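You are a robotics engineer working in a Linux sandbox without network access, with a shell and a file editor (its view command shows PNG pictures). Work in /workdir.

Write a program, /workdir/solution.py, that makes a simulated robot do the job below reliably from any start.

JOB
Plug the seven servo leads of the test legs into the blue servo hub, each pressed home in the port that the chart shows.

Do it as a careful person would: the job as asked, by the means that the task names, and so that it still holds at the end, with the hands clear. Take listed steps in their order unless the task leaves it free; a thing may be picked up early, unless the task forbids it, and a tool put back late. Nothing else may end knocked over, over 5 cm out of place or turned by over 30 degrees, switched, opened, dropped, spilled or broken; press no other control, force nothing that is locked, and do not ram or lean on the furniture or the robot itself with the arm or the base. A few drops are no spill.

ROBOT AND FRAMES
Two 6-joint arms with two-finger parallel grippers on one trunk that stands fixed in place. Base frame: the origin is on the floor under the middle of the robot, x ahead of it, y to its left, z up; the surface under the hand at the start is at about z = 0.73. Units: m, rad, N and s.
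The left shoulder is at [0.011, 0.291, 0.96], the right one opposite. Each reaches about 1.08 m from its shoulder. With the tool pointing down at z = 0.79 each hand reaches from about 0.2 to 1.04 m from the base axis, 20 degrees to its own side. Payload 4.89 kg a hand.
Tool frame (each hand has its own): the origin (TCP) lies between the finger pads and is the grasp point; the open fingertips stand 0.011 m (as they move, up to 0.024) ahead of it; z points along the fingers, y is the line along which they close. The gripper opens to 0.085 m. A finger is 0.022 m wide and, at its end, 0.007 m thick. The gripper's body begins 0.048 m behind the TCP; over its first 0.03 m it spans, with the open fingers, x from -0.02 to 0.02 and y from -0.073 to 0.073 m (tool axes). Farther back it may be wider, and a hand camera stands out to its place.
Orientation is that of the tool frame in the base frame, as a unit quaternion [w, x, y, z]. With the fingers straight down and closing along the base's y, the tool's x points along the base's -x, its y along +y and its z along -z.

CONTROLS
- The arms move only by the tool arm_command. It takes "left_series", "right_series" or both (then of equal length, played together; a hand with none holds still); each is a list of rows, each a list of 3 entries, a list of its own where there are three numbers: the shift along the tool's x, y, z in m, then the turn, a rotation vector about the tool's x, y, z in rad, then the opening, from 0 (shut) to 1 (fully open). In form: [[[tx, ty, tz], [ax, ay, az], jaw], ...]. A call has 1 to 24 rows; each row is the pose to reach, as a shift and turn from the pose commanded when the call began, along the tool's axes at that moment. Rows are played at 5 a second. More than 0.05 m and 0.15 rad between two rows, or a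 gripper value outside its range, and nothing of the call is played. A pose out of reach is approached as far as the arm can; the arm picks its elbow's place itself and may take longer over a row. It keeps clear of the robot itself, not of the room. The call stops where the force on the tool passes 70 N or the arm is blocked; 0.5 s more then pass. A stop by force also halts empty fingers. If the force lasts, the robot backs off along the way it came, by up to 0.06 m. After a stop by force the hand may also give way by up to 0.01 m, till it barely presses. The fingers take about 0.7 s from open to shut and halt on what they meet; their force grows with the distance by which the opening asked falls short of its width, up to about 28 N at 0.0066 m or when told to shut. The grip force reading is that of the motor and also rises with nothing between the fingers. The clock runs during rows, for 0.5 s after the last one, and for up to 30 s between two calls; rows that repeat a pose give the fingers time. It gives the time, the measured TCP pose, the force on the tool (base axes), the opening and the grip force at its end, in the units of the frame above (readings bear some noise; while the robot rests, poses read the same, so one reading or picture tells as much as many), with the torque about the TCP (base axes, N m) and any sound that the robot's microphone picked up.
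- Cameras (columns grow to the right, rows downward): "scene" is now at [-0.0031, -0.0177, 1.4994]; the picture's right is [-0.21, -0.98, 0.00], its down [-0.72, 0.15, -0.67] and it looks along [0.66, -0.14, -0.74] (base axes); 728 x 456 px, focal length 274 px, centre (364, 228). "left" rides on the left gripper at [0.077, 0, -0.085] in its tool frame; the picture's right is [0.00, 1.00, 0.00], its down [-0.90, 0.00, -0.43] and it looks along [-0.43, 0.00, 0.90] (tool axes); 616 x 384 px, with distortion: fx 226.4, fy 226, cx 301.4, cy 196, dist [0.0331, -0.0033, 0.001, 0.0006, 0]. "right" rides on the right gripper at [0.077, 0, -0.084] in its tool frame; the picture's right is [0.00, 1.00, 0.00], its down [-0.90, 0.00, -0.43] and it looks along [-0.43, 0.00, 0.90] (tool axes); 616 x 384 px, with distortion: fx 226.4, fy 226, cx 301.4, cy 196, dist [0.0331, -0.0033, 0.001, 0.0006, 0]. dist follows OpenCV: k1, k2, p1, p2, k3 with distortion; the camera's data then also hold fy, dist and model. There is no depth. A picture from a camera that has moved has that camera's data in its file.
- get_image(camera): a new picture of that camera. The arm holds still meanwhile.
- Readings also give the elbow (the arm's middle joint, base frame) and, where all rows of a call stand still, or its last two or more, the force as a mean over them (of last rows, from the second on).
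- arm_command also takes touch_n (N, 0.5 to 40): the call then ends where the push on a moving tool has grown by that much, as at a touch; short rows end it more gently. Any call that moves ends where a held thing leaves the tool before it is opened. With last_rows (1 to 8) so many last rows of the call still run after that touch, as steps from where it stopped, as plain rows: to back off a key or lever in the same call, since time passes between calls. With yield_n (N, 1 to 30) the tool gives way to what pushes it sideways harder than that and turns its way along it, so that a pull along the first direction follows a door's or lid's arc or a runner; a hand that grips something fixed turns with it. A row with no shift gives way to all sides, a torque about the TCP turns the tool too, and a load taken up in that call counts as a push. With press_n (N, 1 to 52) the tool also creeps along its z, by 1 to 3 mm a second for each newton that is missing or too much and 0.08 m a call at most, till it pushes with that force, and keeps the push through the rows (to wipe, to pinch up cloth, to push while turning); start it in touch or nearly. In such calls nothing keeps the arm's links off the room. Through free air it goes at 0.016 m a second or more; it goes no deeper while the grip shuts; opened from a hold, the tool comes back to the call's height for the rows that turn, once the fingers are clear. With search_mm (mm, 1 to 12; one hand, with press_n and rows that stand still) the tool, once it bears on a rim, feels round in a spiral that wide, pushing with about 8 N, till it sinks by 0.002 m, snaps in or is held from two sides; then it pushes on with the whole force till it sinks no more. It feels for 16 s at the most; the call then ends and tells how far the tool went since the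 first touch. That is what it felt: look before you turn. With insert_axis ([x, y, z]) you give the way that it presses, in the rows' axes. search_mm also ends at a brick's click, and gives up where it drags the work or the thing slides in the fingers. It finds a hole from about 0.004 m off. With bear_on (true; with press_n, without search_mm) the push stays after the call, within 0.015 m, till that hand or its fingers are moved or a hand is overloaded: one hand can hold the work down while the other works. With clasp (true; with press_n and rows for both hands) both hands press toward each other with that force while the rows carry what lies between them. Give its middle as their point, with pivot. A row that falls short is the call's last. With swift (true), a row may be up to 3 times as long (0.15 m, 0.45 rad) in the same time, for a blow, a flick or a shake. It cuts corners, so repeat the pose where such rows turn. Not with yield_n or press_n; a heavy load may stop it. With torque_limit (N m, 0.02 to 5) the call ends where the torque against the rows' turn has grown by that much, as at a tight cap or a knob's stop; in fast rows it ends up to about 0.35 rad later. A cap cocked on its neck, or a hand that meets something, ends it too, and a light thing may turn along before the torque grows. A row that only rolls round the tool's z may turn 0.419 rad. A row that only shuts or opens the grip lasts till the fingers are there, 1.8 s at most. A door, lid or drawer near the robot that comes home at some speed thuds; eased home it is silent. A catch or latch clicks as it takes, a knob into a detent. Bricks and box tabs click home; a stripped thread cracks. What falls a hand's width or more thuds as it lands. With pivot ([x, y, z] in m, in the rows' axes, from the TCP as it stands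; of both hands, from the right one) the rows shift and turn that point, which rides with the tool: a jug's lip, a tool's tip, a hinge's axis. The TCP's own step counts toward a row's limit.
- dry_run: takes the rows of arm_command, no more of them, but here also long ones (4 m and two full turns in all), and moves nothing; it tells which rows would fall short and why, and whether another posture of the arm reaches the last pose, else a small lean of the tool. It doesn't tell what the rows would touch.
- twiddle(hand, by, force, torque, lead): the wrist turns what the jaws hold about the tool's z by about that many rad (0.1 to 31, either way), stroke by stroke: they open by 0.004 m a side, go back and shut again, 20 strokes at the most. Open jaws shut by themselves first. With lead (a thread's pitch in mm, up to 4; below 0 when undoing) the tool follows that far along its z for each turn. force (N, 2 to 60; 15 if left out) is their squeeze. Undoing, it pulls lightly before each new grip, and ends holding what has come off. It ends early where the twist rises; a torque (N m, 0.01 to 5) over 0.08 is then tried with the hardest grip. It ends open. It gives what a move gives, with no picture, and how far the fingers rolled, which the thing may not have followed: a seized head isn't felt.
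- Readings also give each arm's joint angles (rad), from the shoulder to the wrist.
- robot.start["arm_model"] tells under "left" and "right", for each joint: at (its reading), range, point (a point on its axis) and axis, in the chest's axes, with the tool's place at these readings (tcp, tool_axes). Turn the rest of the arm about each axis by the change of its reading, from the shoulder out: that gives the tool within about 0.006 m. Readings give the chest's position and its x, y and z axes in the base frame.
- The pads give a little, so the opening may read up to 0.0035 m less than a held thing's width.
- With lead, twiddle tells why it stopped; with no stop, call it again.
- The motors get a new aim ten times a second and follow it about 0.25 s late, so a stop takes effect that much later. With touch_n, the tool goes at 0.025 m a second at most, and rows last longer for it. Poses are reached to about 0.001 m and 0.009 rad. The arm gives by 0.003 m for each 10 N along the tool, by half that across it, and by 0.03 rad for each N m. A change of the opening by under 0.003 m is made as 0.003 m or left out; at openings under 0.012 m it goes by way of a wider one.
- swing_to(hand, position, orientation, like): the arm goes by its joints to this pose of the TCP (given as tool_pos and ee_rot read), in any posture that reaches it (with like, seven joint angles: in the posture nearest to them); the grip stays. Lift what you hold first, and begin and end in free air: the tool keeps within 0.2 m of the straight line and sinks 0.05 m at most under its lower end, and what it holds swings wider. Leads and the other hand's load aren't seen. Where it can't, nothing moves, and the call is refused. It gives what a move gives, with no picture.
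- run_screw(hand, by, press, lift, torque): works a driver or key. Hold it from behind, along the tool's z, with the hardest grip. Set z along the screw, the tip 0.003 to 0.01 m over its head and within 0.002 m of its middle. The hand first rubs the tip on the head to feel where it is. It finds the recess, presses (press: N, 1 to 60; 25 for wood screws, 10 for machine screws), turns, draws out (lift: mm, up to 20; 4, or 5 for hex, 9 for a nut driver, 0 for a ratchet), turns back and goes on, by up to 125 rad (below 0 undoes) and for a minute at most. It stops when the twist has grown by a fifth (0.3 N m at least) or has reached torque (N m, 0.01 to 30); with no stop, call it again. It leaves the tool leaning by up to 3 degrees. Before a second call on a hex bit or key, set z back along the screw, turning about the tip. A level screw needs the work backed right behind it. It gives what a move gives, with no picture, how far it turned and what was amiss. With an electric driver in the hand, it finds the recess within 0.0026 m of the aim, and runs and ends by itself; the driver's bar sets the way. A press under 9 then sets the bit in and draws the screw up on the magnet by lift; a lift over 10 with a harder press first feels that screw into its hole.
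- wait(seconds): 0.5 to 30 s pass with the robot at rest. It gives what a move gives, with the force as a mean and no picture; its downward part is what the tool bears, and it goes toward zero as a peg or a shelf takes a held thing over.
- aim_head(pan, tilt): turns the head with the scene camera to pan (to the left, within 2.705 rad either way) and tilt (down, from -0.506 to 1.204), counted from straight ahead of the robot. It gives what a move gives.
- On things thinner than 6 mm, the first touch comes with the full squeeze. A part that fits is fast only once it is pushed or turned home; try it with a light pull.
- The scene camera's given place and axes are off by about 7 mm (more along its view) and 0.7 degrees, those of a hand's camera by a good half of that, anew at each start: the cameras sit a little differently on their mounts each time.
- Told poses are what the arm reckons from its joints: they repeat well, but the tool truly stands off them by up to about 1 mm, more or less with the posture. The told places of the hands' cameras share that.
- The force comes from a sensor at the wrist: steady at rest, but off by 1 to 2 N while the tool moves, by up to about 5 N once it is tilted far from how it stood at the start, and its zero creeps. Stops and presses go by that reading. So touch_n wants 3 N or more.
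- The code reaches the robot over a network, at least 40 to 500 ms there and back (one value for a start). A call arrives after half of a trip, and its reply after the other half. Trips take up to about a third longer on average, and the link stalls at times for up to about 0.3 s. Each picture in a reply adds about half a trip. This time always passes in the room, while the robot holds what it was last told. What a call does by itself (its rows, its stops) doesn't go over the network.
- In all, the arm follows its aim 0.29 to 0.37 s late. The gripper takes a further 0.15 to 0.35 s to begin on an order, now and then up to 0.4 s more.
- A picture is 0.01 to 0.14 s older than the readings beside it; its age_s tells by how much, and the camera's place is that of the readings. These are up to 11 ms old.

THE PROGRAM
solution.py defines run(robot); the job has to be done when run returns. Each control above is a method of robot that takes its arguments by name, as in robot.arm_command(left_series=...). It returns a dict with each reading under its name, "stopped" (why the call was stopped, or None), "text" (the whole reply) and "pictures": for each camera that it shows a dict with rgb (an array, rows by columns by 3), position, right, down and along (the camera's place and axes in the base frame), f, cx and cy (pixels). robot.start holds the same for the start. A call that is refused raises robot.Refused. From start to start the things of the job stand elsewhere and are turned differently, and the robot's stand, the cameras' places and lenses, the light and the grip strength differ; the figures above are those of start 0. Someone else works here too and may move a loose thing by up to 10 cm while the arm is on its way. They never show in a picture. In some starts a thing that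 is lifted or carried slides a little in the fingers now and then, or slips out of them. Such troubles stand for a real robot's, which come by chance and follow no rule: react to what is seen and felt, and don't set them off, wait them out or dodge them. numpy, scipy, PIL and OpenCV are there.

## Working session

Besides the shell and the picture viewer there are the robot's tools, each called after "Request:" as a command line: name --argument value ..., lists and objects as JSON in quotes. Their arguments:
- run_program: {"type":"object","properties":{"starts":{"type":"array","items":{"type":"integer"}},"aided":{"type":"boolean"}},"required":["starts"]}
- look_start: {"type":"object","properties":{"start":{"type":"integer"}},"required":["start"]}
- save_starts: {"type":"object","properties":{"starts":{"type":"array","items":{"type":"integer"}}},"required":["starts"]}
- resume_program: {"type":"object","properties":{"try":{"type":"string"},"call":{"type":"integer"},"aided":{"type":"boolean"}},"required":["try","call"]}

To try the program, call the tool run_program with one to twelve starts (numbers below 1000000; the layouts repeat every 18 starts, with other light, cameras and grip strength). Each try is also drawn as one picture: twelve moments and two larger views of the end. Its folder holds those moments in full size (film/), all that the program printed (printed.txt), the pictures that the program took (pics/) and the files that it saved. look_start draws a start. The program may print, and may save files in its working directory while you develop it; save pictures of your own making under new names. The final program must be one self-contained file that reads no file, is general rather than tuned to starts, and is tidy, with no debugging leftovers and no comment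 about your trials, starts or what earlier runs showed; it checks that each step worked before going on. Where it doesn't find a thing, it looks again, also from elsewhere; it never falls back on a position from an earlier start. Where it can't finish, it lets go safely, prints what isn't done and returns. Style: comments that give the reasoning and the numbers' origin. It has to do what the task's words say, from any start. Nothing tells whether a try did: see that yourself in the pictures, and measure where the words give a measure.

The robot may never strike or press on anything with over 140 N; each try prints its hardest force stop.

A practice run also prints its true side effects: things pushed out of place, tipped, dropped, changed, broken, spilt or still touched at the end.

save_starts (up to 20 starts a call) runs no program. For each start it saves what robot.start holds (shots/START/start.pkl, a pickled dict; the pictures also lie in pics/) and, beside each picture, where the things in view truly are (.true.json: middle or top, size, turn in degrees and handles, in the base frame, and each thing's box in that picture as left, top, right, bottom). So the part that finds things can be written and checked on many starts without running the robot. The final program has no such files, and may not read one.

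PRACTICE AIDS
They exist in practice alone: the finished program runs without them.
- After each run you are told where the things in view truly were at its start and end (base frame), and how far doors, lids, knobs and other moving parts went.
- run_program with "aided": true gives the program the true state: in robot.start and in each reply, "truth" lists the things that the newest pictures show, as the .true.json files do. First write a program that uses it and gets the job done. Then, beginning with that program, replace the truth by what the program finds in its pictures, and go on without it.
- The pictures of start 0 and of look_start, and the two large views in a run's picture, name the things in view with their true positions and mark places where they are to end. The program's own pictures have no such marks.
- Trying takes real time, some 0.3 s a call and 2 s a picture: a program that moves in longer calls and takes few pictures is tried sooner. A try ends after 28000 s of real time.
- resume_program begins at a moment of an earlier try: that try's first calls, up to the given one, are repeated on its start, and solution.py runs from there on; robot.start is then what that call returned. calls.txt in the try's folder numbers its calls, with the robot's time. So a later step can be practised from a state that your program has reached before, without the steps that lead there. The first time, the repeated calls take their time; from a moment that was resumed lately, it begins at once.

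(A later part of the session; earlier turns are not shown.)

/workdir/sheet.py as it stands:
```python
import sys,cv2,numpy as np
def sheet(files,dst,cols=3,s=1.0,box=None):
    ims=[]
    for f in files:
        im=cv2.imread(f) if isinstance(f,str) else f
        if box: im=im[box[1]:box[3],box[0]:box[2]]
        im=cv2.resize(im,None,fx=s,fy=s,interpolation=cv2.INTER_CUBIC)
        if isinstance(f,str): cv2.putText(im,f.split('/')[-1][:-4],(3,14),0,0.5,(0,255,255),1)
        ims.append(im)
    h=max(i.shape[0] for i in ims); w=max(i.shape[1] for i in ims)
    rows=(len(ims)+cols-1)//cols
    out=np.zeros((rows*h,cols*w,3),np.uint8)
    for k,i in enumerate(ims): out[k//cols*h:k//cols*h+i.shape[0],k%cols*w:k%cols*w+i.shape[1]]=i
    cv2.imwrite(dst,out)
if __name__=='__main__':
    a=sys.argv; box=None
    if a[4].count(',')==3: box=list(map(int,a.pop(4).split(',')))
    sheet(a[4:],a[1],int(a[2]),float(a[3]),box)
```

```bash
cd /workdir && ls && cat src/a_base.py && cat src/b_hub.py
```

```text
cam0.py
core.py
crop.py
dev_aided.py
dev_x.py
lg.py
lib0.py
pics
runs
sheet.py
shots
solution.py
src
start0
t_hub.py
v
"""Plug the seven servo leads into the hub ports that the chart shows."""
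import numpy as np
import cv2
from scipy.optimize import least_squares, linear_sum_assignment
from scipy.spatial.transform import Rotation

MM = 0.001
HANDS = ("left", "right")
UP = np.array([0.0, 0.0, 1.0])

TABLE_Z = 0.73
HUB_HEIGHT = 30 * MM
PITCH = 28 * MM
HUB_FRONT, HUB_BACK, HUB_HALF = 36 * MM, 22 * MM, 108 * MM
FRAME = (16 * MM, 21 * MM)
HOLE = (7 * MM, 13 * MM)
DIGIT_AHEAD = 25.5 * MM
FULL_OPEN = 85 * MM


# ---------------------------------------------------------------- geometry

def turn(vector):
    return Rotation.from_rotvec(np.asarray(vector, float)).as_matrix()


def rotvec(matrix):
    return Rotation.from_matrix(matrix).as_rotvec()


def pose(position, rotation=None):
    out = np.eye(4)
    out[:3, 3] = position
    if rotation is not None:
        out[:3, :3] = rotation
    return out


def apply(frame, points):
    return np.asarray(points, float) @ frame[:3, :3].T + frame[:3, 3]


def shifted(frame, offset):
    return pose(frame[:3, 3] + offset, frame[:3, :3])


def nudged(frame, step):
    """The frame after a shift (step[:3]) and a turn (step[3:]) in its own axes."""
    return frame @ pose(step[:3], turn(step[3:6]))


def facing(yaw, lean):
    """Axes with z straight down, then swung away from the robot by lean, then yawed."""
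    return turn([0, 0, yaw]) @ turn([0, -lean, 0]) @ np.diag([-1.0, 1.0, -1.0])


def between(a, b, share):
    swing = turn(share * rotvec(a[:3, :3].T @ b[:3, :3]))
    return pose(a[:3, 3] + share * (b[:3, 3] - a[:3, 3]), a[:3, :3] @ swing)


def gap(a, b):
    """Distance and angle between two poses."""
    return (np.linalg.norm(a[:3, 3] - b[:3, 3]),
            np.linalg.norm(rotvec(a[:3, :3].T @ b[:3, :3])))


def wrap(angle):
    return (angle + np.pi) % (2 * np.pi) - np.pi


class View:
    """A picture with its lens. Its pose is the told one, corrected by the mount's error."""

    def __init__(self, picture, mount):
        self.rgb = np.ascontiguousarray(picture["rgb"]).astype(np.float32)
        axes = np.array([picture["right"], picture["down"], picture["along"]], float).T
        self.told = pose(picture["position"], Rotation.from_matrix(axes).as_matrix())
        self.mount = mount
        self.focal = np.array([picture["f"], picture.get("fy", picture["f"])], float)
        self.centre = np.array([picture["cx"], picture["cy"]], float)
        self.dist = np.array(picture.get("dist", np.zeros(5)), float)

    @property
    def pose(self):
        return nudged(self.told, self.mount)

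    def project(self, points, camera=None):
        camera = self.pose if camera is None else camera
        local = (np.asarray(points, float) - camera[:3, 3]) @ camera[:3, :3]
        depth = np.maximum(local[..., 2], MM)
        # Far outside the picture the lens polynomial folds back; the clip keeps such points out.
        x, y = np.clip(local[..., 0] / depth, -2, 2), np.clip(local[..., 1] / depth, -2, 2)
        k1, k2, p1, p2, k3 = self.dist
        r = x * x + y * y
        gain = 1 + r * (k1 + r * (k2 + r * k3))
        return np.stack([x * gain + 2 * p1 * x * y + p2 * (r + 2 * x * x),
                         y * gain + p1 * (r + 2 * y * y) + 2 * p2 * x * y], -1) * self.focal + self.centre

    def rays(self, pixels):
        matrix = np.array([[self.focal[0], 0, self.centre[0]], [0, self.focal[1], self.centre[1]], [0, 0, 1]])
        flat = cv2.undistortPoints(np.asarray(pixels, float).reshape(-1, 1, 2), matrix, self.dist).reshape(-1, 2)
        return np.c_[flat, np.ones(len(flat))] @ self.pose[:3, :3].T

    def sample(self, pixels, image=None):
        pixels = np.asarray(pixels, np.float32)
        image = self.rgb if image is None else image
        return cv2.remap(image, pixels[..., 0], pixels[..., 1], cv2.INTER_CUBIC, borderMode=cv2.BORDER_REPLICATE)

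    def inside(self, pixels, margin=2):
        rows, columns = self.rgb.shape[:2]
        return ((pixels[..., 0] >= margin) & (pixels[..., 0] < columns - margin)
                & (pixels[..., 1] >= margin) & (pixels[..., 1] < rows - margin))

    def flatten(self, frame, half_x, half_y, step):
        """The frame's xy plane as a map (rows along x, columns along y), and the map's points."""
        x, y = grid(half_x, half_y, step)
        points = apply(frame, np.stack([x, y, 0 * x], -1))
        return self.sample(self.project(points)), points


def grid(half_x, half_y, step):
    rows, columns = int(round(half_x / step)), int(round(half_y / step))
    return np.meshgrid(np.arange(-rows, rows + 1) * step, np.arange(-columns, columns + 1) * step, indexing="ij")


def grey(rgb):
    return rgb.mean(-1).astype(np.float32)


def soft_box(x, y, half_x, half_y, step):
    """A rectangle on a grid, with edges that fade over one grid step."""
    return np.clip((half_x - abs(x)) / step + 0.5, 0, 1) * np.clip((half_y - abs(y)) / step + 0.5, 0, 1)


def vertex(before, peak, after):
    """Where the parabola through three neighbouring samples peaks, in samples from the middle one."""
    return 0.5 * (before - after) / np.minimum(before - 2 * peak + after, -1e-9)


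def match(image, pattern, floor):
    """Normalised correlation; floor is the contrast under which a patch counts as blank."""
    pattern = (pattern - pattern.mean()).astype(np.float32)
    image = (image - image.mean()).astype(np.float32)
    ones = np.ones_like(pattern) / pattern.size
    mean = cv2.matchTemplate(image, ones, cv2.TM_CCORR)
    variance = np.maximum(cv2.matchTemplate(image * image, ones, cv2.TM_CCORR) - mean * mean, 0)
    return (cv2.matchTemplate(image, pattern, cv2.TM_CCORR)
            / (pattern.size * pattern.std() * np.sqrt(variance + floor * floor)))


# ---------------------------------------------------------------- the hub
# Hub frame: origin in the middle socket's mouth, x away from the numerals, y along the row, z up.

def port_places(hub):
    """The sockets' mouths from left to right."""
    return apply(hub, [[0, (3 - k) * PITCH, 0] for k in range(7)])


def port_pattern(x, y, step):
    return soft_box(x, y, FRAME[0] / 2, FRAME[1] / 2, step) - soft_box(x, y, HOLE[0] / 2, HOLE[1] / 2, step)


def find_hub(view):
    """(score, pose) of the best match of the hub's top anywhere on the table."""
    step = 2 * MM
    flat, points = view.flatten(pose([0.6, 0, TABLE_Z + HUB_HEIGHT]), 0.4, 0.6, step)
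    flat = np.sqrt(np.maximum(grey(flat), 0))
    x, y = grid(HUB_FRONT + 2 * MM, HUB_HALF + 6 * MM, step / 2)
    pattern = 0.6 * (1 - soft_box(x + (HUB_FRONT - HUB_BACK) / 2, y, (HUB_FRONT + HUB_BACK) / 2, HUB_HALF, step))
    for k in range(-3, 4):
        pattern += port_pattern(x, y - k * PITCH, step)
        pattern += 0.5 * soft_box(x + DIGIT_AHEAD, y - k * PITCH, 9 * MM, 6 * MM, step)
    pattern = cv2.GaussianBlur(pattern.astype(np.float32), (0, 0), 1.5)[::2, ::2]
    middle = (np.array(flat.shape[::-1]) - 1) / 2
    best = (-1.0, None)
    for degrees in np.arange(-30, 30.1, 1.5):
        spin = cv2.getRotationMatrix2D(tuple(middle), -degrees, 1)
        fit = match(cv2.warpAffine(flat, spin, flat.shape[::-1]), pattern, 0.3)
        _, score, _, corner = cv2.minMaxLoc(fit)
        if score > best[0]:
            column, row = np.array(corner) + (np.array(pattern.shape[::-1]) - 1) / 2 - middle
            axes = turn([0, 0, np.radians(degrees)])
            best = (score, pose(points.mean((0, 1)) + axes @ [row * step, column * step, 0], axes))
    return best


def see_ports(view, hub, reach):
    """{index: pixel} of the empty sockets that show clearly within reach of where they are expected."""
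    step = 0.25 * MM
    half_x, half_y = FRAME[0] / 2 + 2.5 * MM, FRAME[1] / 2 + 2.5 * MM
    pattern = cv2.GaussianBlur(port_pattern(*grid(half_x, half_y, step), step).astype(np.float32), (0, 0), 2)
    seen = {}
    for index, place in enumerate(port_places(hub)):
        frame = pose(place, hub[:3, :3])
        flat, points = view.flatten(frame, half_x + reach, half_y + reach, step)
        fit = match(grey(flat), pattern, 4)
        row, column = np.unravel_index(np.argmax(fit), fit.shape)
        if (fit[row, column] < 0.85 or not view.inside(view.project(points[::20, ::20])).all()
                or not (0 < row < fit.shape[0] - 1 and 0 < column < fit.shape[1] - 1)):
            continue
        x = row + vertex(*fit[row - 1:row + 2, column]) - (fit.shape[0] - 1) / 2
        y = column + vertex(*fit[row, column - 1:column + 2]) - (fit.shape[1] - 1) / 2
        seen[index] = view.project(apply(frame, [x * step, y * step, 0]))
    return seen


def calibrate(views, hub):
    """Fit the hub's pose and the camera mount's error (in place) to the sockets in these views.

    Gives the hub, the number of sockets used and their typical miss in pixels.
    """
    mount = views[0].mount
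    for reach in (9 * MM, 3 * MM, 2 * MM):
        seen = [(view, see_ports(view, hub, reach)) for view in views]
        seen = [(view, list(ports), np.array(list(ports.values()))) for view, ports in seen if ports]
        if not seen:
            return hub, 0, np.inf

        def placed(x):
            return nudged(hub, np.r_[x[:3], 0, 0, x[3]])

        def misses(x):
            places = port_places(placed(x))
            return np.concatenate([(view.project(places[which], nudged(view.told, x[4:])) - pixels).ravel()
                                   for view, which, pixels in seen])

        def cost(x):
            # Weighed as 0.4 px for a socket against the mount's stated 4 mm and 0.5 degrees.
            return np.r_[misses(x) / 0.4, x[4:7] / (4 * MM), x[7:] / 0.01]

        x = least_squares(cost, np.r_[np.zeros(4), mount], loss="soft_l1", x_scale=MM).x
        count, miss = sum(len(which) for _, which, _ in seen), np.median(abs(misses(x)))
        hub, mount[:] = placed(x), x[4:]
    return hub, count, miss
```

```bash
cd /workdir && cat src/e_arm.py && cat dev_aided.py && cat lg.py
```

```text
# ---------------------------------------------------------------- the arms

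class Stopped(Exception):
    """A move ended before its goal."""


class Arm:
    """One arm with its camera, moved by absolute poses."""

    def __init__(self, robot, name):
        self.robot, self.name = robot, name
        self.side = 1 if name == "left" else -1
        self.mount = np.zeros(6)
        self.reply = robot.start
        self.aim = self.pose
        self.jaw = min(1.0, self.opening / FULL_OPEN)

    def reading(self, what):
        return self.reply[f"{self.name}_{what}"]

    @property
    def pose(self):
        w, x, y, z = self.reading("ee_rot")
        return pose(self.reading("tool_pos"), Rotation.from_quat([x, y, z, w]).as_matrix())

    @property
    def opening(self):
        return self.reading("opening")

    @property
    def force(self):
        return np.array(self.reading("wrist_force"))

    def heard(self, sound):
        return sound in str(self.reply.get("heard"))

    def look(self):
        return View(self.robot.get_image(camera=self.name)["pictures"][self.name], self.mount)

    def rows(self, poses):
        steps = [np.linalg.inv(self.aim) @ each for each in poses]
        return {f"{self.name}_series": [[step[:3, 3].tolist(), rotvec(step[:3, :3]).tolist(), self.jaw]
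                                        for step in steps]}

    def steps(self, goals, stride):
        """Poses a row apart on the straight lines through the goals."""
        poses, last = [], self.aim
        for goal in goals:
            distance, angle = gap(last, goal)
            count = int(np.ceil(max(distance / stride, angle / 0.12, 1e-6)))
            poses += [between(last, goal, (k + 1) / count) for k in range(count)]
            last = goal
        return poses

    def play(self, poses, **options):
        """One call. Rows count from the commanded pose, which a stop resets to the measured one."""
        self.reply = self.robot.arm_command(**self.rows(poses), **options)
        if self.reply["stopped"]:
            self.aim = self.pose
            raise Stopped(self.reply["stopped"])
        self.aim = poses[-1]

    def move(self, *goals, stride=40 * MM, **options):
        """Go through the goals in free air."""
        poses = self.steps(goals, stride)
        for first in range(0, len(poses), 23):
            part = poses[first:first + 23]
            # The arm trails its aim by up to 0.37 s: a still row lets it settle.
            self.play(part + part[-1:], **options)
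            distance, angle = gap(self.pose, self.aim)
            # The commanded pose is never told. Readings scatter round it by joint friction, so
            # half of a small difference is taken over, and all of a large one.
            self.aim = between(self.aim, self.pose, 0.5 if distance < 1.5 * MM else 1.0)
            if distance > 12 * MM or angle > 0.06:
                raise Stopped("the pose is out of reach")

    def bear(self, goal):
        """Command a pose that contact may keep the tool from reaching; the arm acts as a spring."""
        self.play(self.steps([goal], 1.5 * MM) + [goal] * 2)

    def grip(self, width):
        self.jaw = width / FULL_OPEN
        self.play([self.aim])


import pickle
np.set_printoptions(precision=4,suppress=True,linewidth=200)
LOG=[]
class Spy:
    def __init__(s,r): s._r=r; s.start=r.start; s.Refused=r.Refused; s.truth={}; s.n=0; s.last=r.start; s.note(r.start)
    def note(s,g):
        for t in g.get('truth',[]): s.truth[t['name']]=t
    def __getattr__(s,k):
        def f(**kw):
            g=getattr(s._r,k)(**kw); s.n+=1
            if k=='get_image': s.note(g); LOG.append((s.n,TAG[0],kw['camera'],{a:b for a,b in s.last.items() if a not in('pictures','truth')},g))
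            elif 'left_tool_pos' in g: s.last=g
            if g.get('heard') or g.get('stopped'): print('   #%d'%s.n,'heard',g.get('heard'),'stop',str(g.get('stopped'))[:200])
            return g
        return f
TAG=['']
PORT=dict(red=2,yellow=6,blue=1,white=5,green=3,orange=7,purple=4)
def tinfo(robot,c):
    t=robot.truth[c+' plug']; return '%s yaw %s tilt %s'%(t['centre'],t['yaw'],t['tilt'])
def run(robot):
    robot=Spy(robot)
    try: job(robot)
    finally:
        pickle.dump(LOG,open('log.pkl','wb'))
def job(robot):
    arms={h:Arm(robot,h) for h in HANDS}
    R=np.radians
    park=lambda a: pose([0.48,a.side*0.40,1.02],facing(0,0))
    for a in arms.values(): a.move(park(a))
    hubs={}
    for a in arms.values():
        a.move(pose([0.52,a.side*0.1-0.04,1.02],facing(0,0)))
        TAG[0]='overview'; v=a.look(); sc,hub=find_hub(v); print('hub',sc,hub[:3,3])
        views=[v]; TAG[0]='calib'
        for off,yaw,lean in [((0.0,0,0.11),0,-40),((0.02,0,0.06),0,-5),((0.0,0,0.07),-a.side*50,5),((-0.01,0,0.09),0,40)]:
            a.move(hub@pose(off,facing(R(yaw),R(lean)))); views.append(a.look())
        hub,n,miss=calibrate(views,hub); hubs[a.name]=hub
        print(a.name,'hub',hub[:3,3],np.degrees(rotvec(hub[:3,:3])[2]),n,miss,a.mount)
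        if a.name=='left':
            a.move(hub@pose([0,0.1,0.2],facing(0,R(40))),hub@pose([0.04,0.28,0.24],facing(0,R(35)))); TAG[0]='chart'; a.look()
            a.move(park(a))
        else: a.move(shifted(a.aim,[0,0,0.1]))
    last=None
    for c in ORDER:
        a=arms['left' if c in('red','yellow','blue') else 'right']; hub=hubs[a.name]
        if last and last is not a: last.move(park(last))
        last=a
        table=hub[2,3]-0.030
        def plug():
            t=robot.truth[c+' plug']; yaw=R(t['yaw']-90)
            if c=='white' and abs(wrap(yaw+np.pi/2))>np.pi/2: yaw+=np.pi
            if c!='white' and abs(wrap(yaw))>np.pi/2: yaw+=np.pi
            P=pose([t['centre'][0],t['centre'][1],table+0.0055],facing(wrap(yaw),-np.pi/2))
            return P@pose([0,0,0.0095])
        H=pose([0,0,0],turn([0,R(-45),0]))
        H[:3,3]=np.array([-0.0050,0,-0.017])-H[:3,:3]@[-0.011,0,0.0235]
        a.jaw=0.032/FULL_OPEN
        G=plug()@H
        up=shifted(G,[0,0,0.06])
        try:
            a.move(pose([a.aim[0,3],a.aim[1,3],max(a.aim[2,3],0.92)],a.aim[:3,:3]),pose([G[0,3],G[1,3],0.92],G[:3,:3]),up)
            TAG[0]=c+' above'; a.look(); print('#%d'%robot.n,c,'lies',tinfo(robot,c))
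            G=plug()@H
            a.move(shifted(G,[0,0,0.012]))
            TAG[0]=c+' near'; a.look(); print(c,'near',tinfo(robot,c))
            P=plug(); G=P@H
            a.move(shifted(G,[0,0,0.0007]),stride=0.004,touch_n=6)
            a.grip(0); print('grip',a.opening,a.reading('wrist_force'),(a.pose[:3,3]-G[:3,3])*1000)
            Hi=np.linalg.inv(P)@a.pose; a.move(shifted(a.aim,[0,0,0.015]),stride=0.01); TAG[0]=c+' lifted'; a.look(); print(c,'lifted',tinfo(robot,c),'expected',apply(a.pose@np.linalg.inv(Hi),[0,0,-0.0095]))
            Hi[1,3]=0; Hi[:3,:3]=turn([0,rotvec(Hi[:3,:3])[1],0])
            port=hub@pose([0,(4-PORT[c])*PITCH,0],facing(0,0))
            loc=apply(np.linalg.inv(hub),P[:3,3])
            lift=shifted(P,[0,0,0.02])
            if c=='white':
                way=[lift,shifted(P,[0,0,0.06]),shifted(port,[0,0,0.06])]
            else:
                U=hub@pose([-0.01,a.side*min(0.15,abs(loc[1])),0.06],facing(0,0))
                way=[shifted(P,[0.005,0,0.02])]+[between(shifted(P,[0.005,0,0.03]),U,k/4) for k in range(1,5)]+[shifted(port,[-0.02,0,0.055]),shifted(port,[0,0,0.045])]
            a.move(*[w@Hi for w in way],stride=0.025)
            TAG[0]=c+' staged'; a.look(); Pw=a.pose@np.linalg.inv(Hi); print('#%d'%robot.n,c,'staged',tinfo(robot,c),'expected',apply(Pw,[0,0,-0.0095]),a.reading('wrist_force'),a.opening)
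            a.move(shifted(port,[-0.0005,0,0.012])@Hi,stride=0.015)
            TAG[0]=c+' hover'; a.look(); Pw=a.pose@np.linalg.inv(Hi); print('#%d'%robot.n,c,'hover',tinfo(robot,c),'expected',apply(Pw,[0,0,-0.0095]),a.reading('wrist_force'))
            for dx in (0,-2,2,-4,4):
                seat=shifted(port,[dx*MM-0.5*MM,0,0])@Hi
                if dx: a.move(shifted(seat,[0,0,0.012]))
                f0=a.force; snapped=False; goal=shifted(seat,[0,0,0.004]); lasth=99
                for k in range(7):
                    a.bear(goal); F=a.force-f0; Pw=a.pose@np.linalg.inv(Hi); h=(Pw[2,3]-port[2,3])*1000
                    print('  push',dx,k,(Pw[:3,3]-port[:3,3])*1000,F); snapped|=a.heard('snap')
                    if F[2]>17 and (snapped or lasth-h<0.7): break
                    lasth=h
                    goal=shifted(goal,[0,0,-min(6,(22-F[2])/2.2)*MM])
                    if k==0: goal[:2,3]=a.pose[:2,3]
                if snapped: break
                robot.get_image(camera=a.name); print('    no snap',tinfo(robot,c))
                a.move(shifted(seat,[0,0,0.012]),stride=0.005)
            else: raise Stopped('no way in')
            goal=pose(a.pose[:3,3]+[0.3*MM,0,-0.5*MM],a.aim[:3,:3]); a.bear(goal); Pw=a.pose@np.linalg.inv(Hi); print('  eased',(Pw[:3,3]-port[:3,3])*1000,a.force-f0)
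            TAG[0]=c+' home'; a.look(); print('#%d'%robot.n,c,'home',tinfo(robot,c))
            a.grip(0.020); print('opened',a.reading('wrist_force'),a.opening)
            a.move(a.aim@pose([0,0,-0.03]),shifted(a.aim@pose([0,0,-0.03]),[-0.03,0,0.04]),stride=0.015)
        except Stopped as e:
            print('STOPPED',c,e,a.opening); TAG[0]=c+' stopped'; a.look(); print(tinfo(robot,c),a.opening); a.grip(0.03); a.move(shifted(a.aim,[-0.02,0,0.08])); a.move(pose([0.52,a.side*0.1-0.04,1.0],facing(0,0))); a.look(); print(tinfo(robot,c))
    last.move(shifted(last.aim,[-0.02,0,0.03]),hub@pose([-0.04,0,0.11],facing(0,R(25)))); TAG[0]='check'; last.look(); last.move(park(last))
    TAG[0]='end'; robot.get_image(camera='scene')
    for c in ORDER: print(c,tinfo(robot,c))
ORDER='white green purple yellow orange red blue'.split()
import sys,pickle,cv2,numpy as np,re
from sheet import sheet
def load(run): return pickle.load(open(f'{run}/log.pkl','rb'))
def show(run,pat,dst='v/a.png',cols=3,s=1.0,box=None,gamma=1.0):
    ims=[]
    for n,tag,c,st,g in load(run):
        if re.search(pat,f'{n} {tag} {c}'):
            im=g['pictures'][c]['rgb'][...,::-1].copy()
            if box: im=im[box[1]:box[3],box[0]:box[2]]
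            im=(255*(im/255.)**gamma).astype(np.uint8)
            im=cv2.resize(im,None,fx=s,fy=s,interpolation=cv2.INTER_CUBIC)
            cv2.putText(im,f'{n} {tag} {c}',(3,14),0,0.5,(0,255,255),1); ims.append(im)
    sheet(ims,dst,cols); print(len(ims))
if __name__=='__main__':
    a=sys.argv
    show(a[1],a[2],a[3] if len(a)>3 else 'v/a.png',int(a[4]) if len(a)>4 else 3,float(a[5]) if len(a)>5 else 1,list(map(int,a[6].split(','))) if len(a)>6 else None,float(a[7]) if len(a)>7 else 1)
```

```bash
cd /workdir && ls runs; for s in 2 5 11; do echo ==== $s; cat runs/013_start$s/printed.txt | grep -v '  push' | cut -c1-220; done
```

```text
002_start1
003_start1
004_start1
005_start1
006_start1
007_start1
008_start1
009_start1
010_start1
011_start1
012_start1
013_start11
013_start13
013_start16
013_start2
013_start5
013_start7
==== 2
hub 0.7163231372833252 [ 0.56  -0.152  0.76 ]
left hub [ 0.5573 -0.1502  0.7613] -0.005830050555559666 33 0.037080584505744696 [ 0.0014  0.0006 -0.008   0.0035  0.0073  0.0007]
hub 0.6122695207595825 [ 0.558 -0.148  0.76 ]
right hub [ 0.556  -0.1506  0.7604] 0.1321713172136401 33 0.05260577122199095 [-0.0025  0.0001 -0.0074  0.0011  0.0017 -0.0027]
   #27 heard None stop stopped in row 22 (right hand): the force on the tool passed its limit at 70 N (the readings are from after the stop); the commanded pose is now the measured one
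STOPPED white stopped in row 22 (right hand): the force on the tool passed its limit at 70 N (the readings are from after the stop); the commanded pose is now the measured one 0.034
[0.644, -0.088, 0.735] yaw 8.0 tilt 90 0.034
[0.644, -0.088, 0.735] yaw 8.0 tilt 90
#34 green lies [0.479, -0.34, 0.735] yaw 86.0 tilt 90
green near [0.479, -0.34, 0.735] yaw 86.0 tilt 90
grip 0.0151 [-2.4, -0.7, -2.2] [-0.399   0.3397  1.2111]
green lifted [0.479, -0.34, 0.75] yaw 86.0 tilt 90 expected [ 0.4791 -0.3401  0.7505]
#43 green staged [0.556, -0.123, 0.815] yaw 90.0 tilt 1 expected [ 0.5556 -0.123   0.8151] [1.4, 1.0, 1.5] 0.0151
#45 green hover [0.556, -0.123, 0.782] yaw 90.0 tilt 1 expected [ 0.5555 -0.1228  0.7815] [1.8, 1.1, 1.6]
   #47 heard snap stop None
  eased [-0.3298  0.5838  0.6748] [ 0.1 -0.2  3. ]
#50 green home [0.556, -0.122, 0.77] yaw 90.0 tilt 0
opened [2.0, 0.9, 1.5] 0.0199
#54 purple lies [0.532, -0.463, 0.735] yaw 85.0 tilt 90
purple near [0.532, -0.463, 0.735] yaw 85.0 tilt 90
grip 0.0151 [-2.1, -0.5, -1.9] [ 0.1233 -0.176   0.8111]
purple lifted [0.532, -0.463, 0.75] yaw 85.0 tilt 90 expected [ 0.5318 -0.463   0.7507]
#63 purple staged [0.556, -0.151, 0.815] yaw 90.0 tilt 1 expected [ 0.556  -0.1507  0.8151] [1.6, 1.0, 1.5] 0.0151
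#65 purple hover [0.556, -0.151, 0.782] yaw 90.0 tilt 1 expected [ 0.5559 -0.1508  0.7824] [2.0, 0.5, 1.7]
   #67 heard snap stop None
  eased [-0.5847  0.4838  0.7191] [0.8 0.4 2.7]
#70 purple home [0.556, -0.15, 0.77] yaw 90.0 tilt 0
opened [1.3, -1.6, 2.9] 0.0195
#75 yellow lies [0.55, 0.08, 0.735] yaw 89.0 tilt 90
yellow near [0.55, 0.08, 0.735] yaw 89.0 tilt 90
grip 0.0151 [-1.1, -1.0, 0.7] [ 0.4637 -0.0148  0.8594]
yellow lifted [0.55, 0.08, 0.751] yaw 90.0 tilt 90 expected [0.5499 0.0801 0.7522]
#84 yellow staged [0.558, -0.206, 0.816] yaw 90.0 tilt 1 expected [ 0.5573 -0.2059  0.8162] [0.1, -0.8, 0.7] 0.0151
#86 yellow hover [0.558, -0.206, 0.784] yaw 90.0 tilt 1 expected [ 0.5569 -0.2057  0.7836] [1.5, -0.8, 0.4]
   #89 heard snap stop None
  eased [-0.7699 -0.4486 -0.5738] [-0.9 -0.1  3.9]
#92 yellow home [0.557, -0.206, 0.77] yaw 90.0 tilt 3
opened [0.4, -0.8, 1.2] 0.0199
#97 orange lies [0.548, -0.352, 0.735] yaw 98.0 tilt 90
orange near [0.548, -0.352, 0.735] yaw 98.0 tilt 90
grip 0.0151 [-1.9, -1.0, -2.3] [ 0.6202 -0.2739  0.7111]
orange lifted [0.548, -0.352, 0.75] yaw 98.0 tilt 90 expected [ 0.5474 -0.3518  0.7507]
#105 orange staged [0.557, -0.235, 0.815] yaw 90.0 tilt 1 expected [ 0.5564 -0.2348  0.8149] [1.3, 1.2, 1.4] 0.0151
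#107 orange hover [0.557, -0.235, 0.782] yaw 90.0 tilt 1 expected [ 0.5564 -0.2347  0.7816] [1.8, 0.9, 1.2]
   #110 heard snap stop None
  eased [-0.459   0.8173  0.2176] [ 0.5 -0.3  3.2]
#113 orange home [0.556, -0.234, 0.77] yaw 90.0 tilt 0
opened [1.4, -1.3, 2.1] 0.0195
#118 red lies [0.516, 0.137, 0.735] yaw 96.0 tilt 90
red near [0.516, 0.137, 0.735] yaw 96.0 tilt 90
grip 0.0147 [-1.0, -1.6, -1.2] [ 0.0507  0.3921 -0.1406]
red lifted [0.516, 0.138, 0.751] yaw 96.0 tilt 90 expected [0.5158 0.1372 0.7523]
#126 red staged [0.557, -0.095, 0.817] yaw 90.0 tilt 1 expected [ 0.5566 -0.0948  0.8161] [0.4, -0.7, 0.8] 0.0147
#128 red hover [0.557, -0.094, 0.783] yaw 90.0 tilt 1 expected [ 0.5564 -0.0938  0.7829] [0.7, -0.9, 1.7]
   #131 heard snap stop None
  eased [-1.8634 -0.4566 -0.7659] [-0.2  0.9  1.3]
#134 red home [0.556, -0.094, 0.77] yaw 90.0 tilt 1
opened [0.0, 1.6, 1.6] 0.0195
#138 blue lies [0.53, 0.03, 0.735] yaw 98.0 tilt 90
blue near [0.53, 0.03, 0.735] yaw 98.0 tilt 90
grip 0.0151 [-1.1, -0.5, 0.2] [ 0.4202 -0.1739  0.6594]
blue lifted [0.53, 0.03, 0.75] yaw 98.0 tilt 90 expected [0.5298 0.0298 0.7516]
#146 blue staged [0.558, -0.066, 0.815] yaw 90.0 tilt 1 expected [ 0.5572 -0.0662  0.8155] [0.5, -0.2, 0.5] 0.0147
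#148 blue hover [0.558, -0.066, 0.783] yaw 90.0 tilt 1 expected [ 0.5572 -0.0659  0.7827] [-0.3, -1.3, 0.6]
   #151 heard snap stop None
  eased [-0.9484 -0.2855 -0.252 ] [1.7 0.5 3.3]
#154 blue home [0.557, -0.066, 0.77] yaw 90.0 tilt 3
opened [0.5, 0.7, 0.0] 0.0195
white [0.644, -0.088, 0.735] yaw 8.0 tilt 90
green [0.556, -0.123, 0.771] yaw 90.0 tilt 2
purple [0.556, -0.15, 0.77] yaw 90.0 tilt 0
yellow [0.556, -0.206, 0.771] yaw 90.0 tilt 1
orange [0.556, -0.234, 0.77] yaw 90.0 tilt 0
red [0.556, -0.095, 0.771] yaw 91.0 tilt 4
blue [0.556, -0.066, 0.77] yaw 90.0 tilt 1
==== 5
hub 0.48471298813819885 [0.61 0.   0.76]
left hub [0.6065 0.0001 0.7606] 0.09685115433382785 33 0.038639173547636574 [ 0.0004  0.0003 -0.0017  0.009  -0.0004 -0.0006]
hub 0.7072016000747681 [0.604 0.002 0.76 ]
right hub [ 0.6061 -0.0003  0.7601] 0.0016982675336211601 33 0.039790514050125125 [-0.004  -0.0001 -0.0002 -0.0049  0.004  -0.0023]
#28 white lies [0.66, 0.062, 0.735] yaw 7.0 tilt 90
white near [0.66, 0.062, 0.735] yaw 7.0 tilt 90
grip 0.0153 [-1.6, 2.2, 1.7] [0.2088 0.017  0.5195]
white lifted [0.66, 0.062, 0.75] yaw 7.0 tilt 90 expected [0.6602 0.0619 0.7503]
#36 white staged [0.605, -0.029, 0.829] yaw 90.0 tilt 0 expected [ 0.6051 -0.0286  0.8296] [-1.3, -0.1, -2.2] 0.0147
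#38 white hover [0.605, -0.029, 0.781] yaw 89.0 tilt 0 expected [ 0.6057 -0.0286  0.7819] [-1.3, -0.4, -1.7]
   #40 heard snap stop None
  eased [0.0545 0.7527 0.9732] [ 1.2 -0.1  3.2]
#43 white home [0.606, -0.028, 0.77] yaw 90.0 tilt 0
opened [-1.1, -0.6, -1.9] 0.0195
#47 green lies [0.531, -0.198, 0.736] yaw 94.0 tilt 90
green near [0.531, -0.198, 0.736] yaw 94.0 tilt 90
grip 0.0153 [1.3, 1.2, 1.8] [ 0.401  -0.0397  0.8195]
green lifted [0.531, -0.199, 0.751] yaw 94.0 tilt 90 expected [ 0.5307 -0.1981  0.7512]
#56 green staged [0.606, 0.027, 0.815] yaw 90.0 tilt 1 expected [0.6062 0.0275 0.8143] [-1.6, -0.7, -2.1] 0.0153
#58 green hover [0.605, 0.027, 0.782] yaw 90.0 tilt 1 expected [0.6053 0.0275 0.7819] [-1.3, -0.9, -1.9]
   #61 heard snap stop None
  eased [-0.2985  1.1193  0.5195] [0.9 0.1 3.4]
#64 green home [0.606, 0.028, 0.77] yaw 90.0 tilt 1
opened [-1.7, -0.7, -2.1] 0.0195
#68 purple lies [0.552, -0.314, 0.735] yaw 98.0 tilt 90
purple near [0.552, -0.314, 0.735] yaw 98.0 tilt 90
grip 0.0147 [1.5, 0.7, 2.2] [-0.0798  0.1261  0.7195]
purple lifted [0.552, -0.314, 0.751] yaw 98.0 tilt 90 expected [ 0.5519 -0.3139  0.7509]
#77 purple staged [0.606, -0.001, 0.815] yaw 90.0 tilt 2 expected [ 0.6063 -0.0004  0.8147] [-2.0, -0.7, -2.3] 0.0147
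#79 purple hover [0.605, -0.001, 0.782] yaw 90.0 tilt 2 expected [ 0.605  -0.0005  0.7818] [-1.1, -0.7, -1.4]
   #82 heard snap stop None
  eased [0.4227 0.9097 0.696 ] [ 0.1 -0.3  2.7]
#85 purple home [0.607, 0.0, 0.77] yaw 90.0 tilt 2
opened [-2.2, -0.1, -2.6] 0.0195
#90 yellow lies [0.611, 0.239, 0.735] yaw 91.0 tilt 90
yellow near [0.611, 0.239, 0.735] yaw 91.0 tilt 90
grip 0.0147 [1.7, -1.4, -0.3] [-0.2363  0.0148  0.6733]
yellow lifted [0.611, 0.239, 0.75] yaw 91.0 tilt 90 expected [0.6111 0.2388 0.7507]
#99 yellow staged [0.607, -0.056, 0.815] yaw 90.0 tilt 0 expected [ 0.6065 -0.0557  0.8153] [-4.1, 1.9, 0.9] 0.0147
#101 yellow hover [0.606, -0.055, 0.781] yaw 90.0 tilt 0 expected [ 0.6057 -0.0554  0.7821] [-3.0, 1.6, 1.4]
    no snap [0.606, -0.056, 0.775] yaw 90.0 tilt 1
    no snap [0.604, -0.056, 0.779] yaw 90.0 tilt 1
    no snap [0.608, -0.056, 0.778] yaw 91.0 tilt 1
    no snap [0.602, -0.056, 0.778] yaw 91.0 tilt 1
    no snap [0.61, -0.056, 0.778] yaw 91.0 tilt 1
STOPPED yellow no way in 0.0147
[0.611, -0.056, 0.781] yaw 90.0 tilt 1 0.0147
   #130 heard thud stop None
[0.54, -0.008, 0.743] yaw 135.0 tilt 53
#134 orange lies [0.54, -0.256, 0.735] yaw 93.0 tilt 90
orange near [0.54, -0.256, 0.735] yaw 93.0 tilt 90
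grip 0.0147 [1.2, 0.8, 1.4] [-0.0164 -0.4551  0.4195]
orange lifted [0.54, -0.257, 0.751] yaw 93.0 tilt 90 expected [ 0.5401 -0.256   0.7509]
#142 orange staged [0.606, -0.085, 0.815] yaw 90.0 tilt 1 expected [ 0.6061 -0.0846  0.8146] [-1.6, -0.3, -1.9] 0.0147
#144 orange hover [0.605, -0.085, 0.782] yaw 90.0 tilt 1 expected [ 0.6055 -0.0842  0.7815] [-1.2, -0.8, -1.5]
   #147 heard snap stop None
  eased [0.038  0.9727 0.2875] [ 0.4 -0.5  2.8]
#150 orange home [0.606, -0.084, 0.77] yaw 90.0 tilt 0
opened [-1.0, -0.8, -1.8] 0.0195
#155 red lies [0.567, 0.301, 0.735] yaw 87.0 tilt 90
red near [0.567, 0.301, 0.735] yaw 87.0 tilt 90
grip 0.0147 [1.5, -0.9, 0.1] [0.0836 0.3551 1.1733]
red lifted [0.567, 0.301, 0.75] yaw 87.0 tilt 90 expected [0.5668 0.301  0.7504]
#163 red staged [0.607, 0.056, 0.816] yaw 90.0 tilt 1 expected [0.6066 0.0563 0.8159] [-3.5, 1.4, 1.1] 0.0147
#165 red hover [0.607, 0.056, 0.782] yaw 90.0 tilt 1 expected [0.6059 0.0556 0.7825] [-3.3, 2.7, 2.3]
   #168 heard snap stop None
  eased [-0.9822 -0.5673  0.1781] [0.5 0.  2.5]
#171 red home [0.606, 0.056, 0.77] yaw 90.0 tilt 0
opened [-3.5, 2.1, 1.3] 0.0195
#175 blue lies [0.542, 0.211, 0.735] yaw 89.0 tilt 90
blue near [0.542, 0.211, 0.735] yaw 89.0 tilt 90
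grip 0.0153 [1.0, -1.4, -0.1] [-0.2363  0.4852  0.6733]
blue lifted [0.542, 0.212, 0.751] yaw 88.0 tilt 90 expected [0.542  0.2109 0.7511]
#183 blue staged [0.606, 0.084, 0.815] yaw 90.0 tilt 1 expected [0.606  0.084  0.8145] [-3.7, 1.9, 0.9] 0.0153
#185 blue hover [0.606, 0.084, 0.783] yaw 90.0 tilt 1 expected [0.6063 0.0841 0.7827] [-3.3, 2.3, 1.0]
   #188 heard snap stop None
  eased [-0.7372 -0.4948 -0.1156] [ 2.5 -0.1  3.2]
#191 blue home [0.606, 0.084, 0.77] yaw 90.0 tilt 0
opened [-3.5, 4.1, 1.9] 0.0195
white [0.607, -0.027, 0.771] yaw 89.0 tilt 5
green [0.606, 0.027, 0.772] yaw 90.0 tilt 4
purple [0.606, 0.0, 0.77] yaw 90.0 tilt 1
yellow [0.541, -0.006, 0.741] yaw 135.0 tilt 59
orange [0.606, -0.084, 0.77] yaw 90.0 tilt 0
red [0.606, 0.055, 0.771] yaw 91.0 tilt 1
blue [0.606, 0.084, 0.77] yaw 90.0 tilt 0
==== 11
hub 0.6572191715240479 [ 0.552 -0.048  0.76 ]
left hub [ 0.5553 -0.05    0.7603] -0.1652026530891222 31 0.05523433923647758 [ 0.0002 -0.0013 -0.0011 -0.0132 -0.004   0.0021]
hub 0.6128813028335571 [ 0.5534 -0.0532  0.76  ]
right hub [ 0.5554 -0.0489  0.7599] 0.032108142256826004 33 0.05943935691790614 [ 0.0007  0.0026 -0.0055  0.0007  0.0031  0.0065]
#28 white lies [0.631, -0.048, 0.735] yaw -3.0 tilt 90
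white near [0.631, -0.048, 0.735] yaw -3.0 tilt 90
grip 0.0147 [2.3, -1.7, 1.3] [ 0.2551 -0.1836  0.5244]
white lifted [0.631, -0.048, 0.751] yaw -3.0 tilt 90 expected [ 0.6311 -0.0481  0.7504]
#36 white staged [0.555, -0.077, 0.83] yaw 90.0 tilt 0 expected [ 0.5553 -0.0769  0.8294] [0.7, 1.5, -1.5] 0.0154
#38 white hover [0.555, -0.077, 0.782] yaw 90.0 tilt 0 expected [ 0.5549 -0.0766  0.7816] [0.5, 1.0, -1.6]
   #41 heard snap stop None
  eased [ 0.5869 -0.6299  0.8468] [ 0.9 -0.4  4.6]
#44 white home [0.556, -0.077, 0.77] yaw 90.0 tilt 0
opened [1.3, 1.5, -0.9] 0.0198
#48 green lies [0.497, -0.188, 0.735] yaw 94.0 tilt 90
green near [0.497, -0.188, 0.735] yaw 94.0 tilt 90
   #51 heard None stop stopped in row 4 (right hand): the force on the tool changed by as much as was asked; the commanded pose now lies on the row's line, as far along as the tool got
STOPPED green stopped in row 4 (right hand): the force on the tool changed by as much as was asked; the commanded pose now lies on the row's line, as far along as the tool got 0.032
[0.497, -0.188, 0.735] yaw 94.0 tilt 90 0.032
[0.497, -0.188, 0.735] yaw 94.0 tilt 90
#58 purple lies [0.552, -0.37, 0.735] yaw 93.0 tilt 90
purple near [0.552, -0.37, 0.735] yaw 93.0 tilt 90
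grip 0.0147 [-0.4, -0.6, -2.0] [0.3836 0.2449 1.0244]
purple lifted [0.552, -0.37, 0.75] yaw 93.0 tilt 90 expected [ 0.5518 -0.3698  0.7502]
#67 purple staged [0.556, -0.049, 0.815] yaw 90.0 tilt 1 expected [ 0.5556 -0.0491  0.8144] [-0.5, 0.9, -1.1] 0.0147
#69 purple hover [0.555, -0.049, 0.782] yaw 90.0 tilt 1 expected [ 0.5549 -0.049   0.7818] [-0.3, 0.9, -0.5]
    no snap [0.555, -0.049, 0.777] yaw 90.0 tilt 2
    no snap [0.553, -0.049, 0.779] yaw 89.0 tilt 2
    no snap [0.556, -0.049, 0.777] yaw 90.0 tilt 1
    no snap [0.55, -0.049, 0.778] yaw 90.0 tilt 1
    no snap [0.559, -0.049, 0.778] yaw 90.0 tilt 1
STOPPED purple no way in 0.0147
[0.559, -0.049, 0.781] yaw 90.0 tilt 0 0.0147
[0.556, -0.048, 0.777] yaw 12.0 tilt 42
#102 yellow lies [0.499, 0.219, 0.735] yaw 92.0 tilt 90
yellow near [0.499, 0.219, 0.735] yaw 92.0 tilt 90
grip 0.0154 [-0.4, -3.4, 1.7] [ 0.3711  0.2298 -0.0697]
yellow lifted [0.499, 0.219, 0.751] yaw 92.0 tilt 90 expected [0.4989 0.2189 0.7516]
#111 yellow staged [0.556, -0.106, 0.814] yaw 90.0 tilt 1 expected [ 0.5552 -0.1061  0.8145] [2.2, 1.1, -1.3] 0.0147
#113 yellow hover [0.555, -0.106, 0.782] yaw 90.0 tilt 1 expected [ 0.5551 -0.1059  0.7818] [2.8, 1.9, -0.8]
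   #116 heard snap stop None
  eased [0.8806 0.0362 0.6775] [ 0.4 -0.1  2.8]
#119 yellow home [0.556, -0.106, 0.77] yaw 90.0 tilt 1
opened [1.6, -1.4, -0.6] 0.0195
#124 orange lies [0.565, -0.252, 0.735] yaw 90.0 tilt 90
orange near [0.565, -0.252, 0.735] yaw 90.0 tilt 90
grip 0.0147 [-0.7, -0.7, -1.2] [0.2612 0.5    0.5244]
orange lifted [0.565, -0.252, 0.75] yaw 90.0 tilt 90 expected [ 0.5649 -0.2521  0.7501]
#132 orange staged [0.556, -0.133, 0.814] yaw 90.0 tilt 1 expected [ 0.5554 -0.133   0.8142] [-0.7, 1.3, -0.8] 0.0147
#134 orange hover [0.555, -0.133, 0.781] yaw 90.0 tilt 1 expected [ 0.5545 -0.133   0.7814] [0.6, 1.3, -1.0]
    no snap [0.555, -0.133, 0.777] yaw 90.0 tilt 2
    no snap [0.553, -0.133, 0.779] yaw 90.0 tilt 2
   #147 heard snap stop None
  eased [ 0.3025 -0.7469  1.2915] [ 0.  -0.3  3.2]
#150 orange home [0.556, -0.134, 0.77] yaw 90.0 tilt 0
opened [-0.6, -1.6, 1.4] 0.0195
#155 red lies [0.557, 0.225, 0.735] yaw 86.0 tilt 90
red near [0.557, 0.225, 0.735] yaw 86.0 tilt 90
grip 0.0147 [0.1, -3.2, 2.4] [ 0.301  -0.1603  0.4303]
red lifted [0.557, 0.225, 0.751] yaw 86.0 tilt 90 expected [0.5571 0.225  0.7512]
#163 red staged [0.556, 0.006, 0.814] yaw 90.0 tilt 0 expected [0.5557 0.0068 0.8145] [2.1, 1.4, -0.8] 0.0147
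#165 red hover [0.556, 0.005, 0.782] yaw 90.0 tilt 0 expected [0.5556 0.0056 0.7819] [1.6, 1.2, -0.8]
   #167 heard snap stop None
  eased [0.4581 0.226  0.7471] [1.6 1.  3.3]
#170 red home [0.556, 0.006, 0.77] yaw 90.0 tilt 0
opened [2.4, 0.9, -1.2] 0.0198
#174 blue lies [0.485, 0.152, 0.735] yaw 91.0 tilt 90
blue near [0.485, 0.152, 0.735] yaw 91.0 tilt 90
grip 0.0147 [-0.3, -2.8, 2.4] [ 0.5637 -0.0852  0.7303]
blue lifted [0.485, 0.152, 0.751] yaw 91.0 tilt 90 expected [0.4847 0.1519 0.7507]
#182 blue staged [0.556, 0.035, 0.815] yaw 90.0 tilt 1 expected [0.5555 0.0348 0.8145] [2.8, 1.1, -1.8] 0.0147
#184 blue hover [0.555, 0.033, 0.782] yaw 90.0 tilt 1 expected [0.5552 0.0337 0.7815] [2.7, 1.5, -1.1]
   #187 heard snap stop None
  eased [ 0.2776  0.3752 -0.103 ] [-0.1 -0.8  3.8]
#190 blue home [0.556, 0.034, 0.77] yaw 90.0 tilt 0
opened [1.1, 3.6, 0.6] 0.0195
white [0.556, -0.077, 0.771] yaw 89.0 tilt 2
green [0.497, -0.188, 0.735] yaw 94.0 tilt 90
purple [0.559, -0.049, 0.776] yaw -5.0 tilt 52
yellow [0.556, -0.106, 0.771] yaw 90.0 tilt 1
orange [0.556, -0.134, 0.77] yaw 90.0 tilt 0
red [0.556, 0.006, 0.771] yaw 90.0 tilt 1
blue [0.556, 0.034, 0.77] yaw 90.0 tilt 0
```

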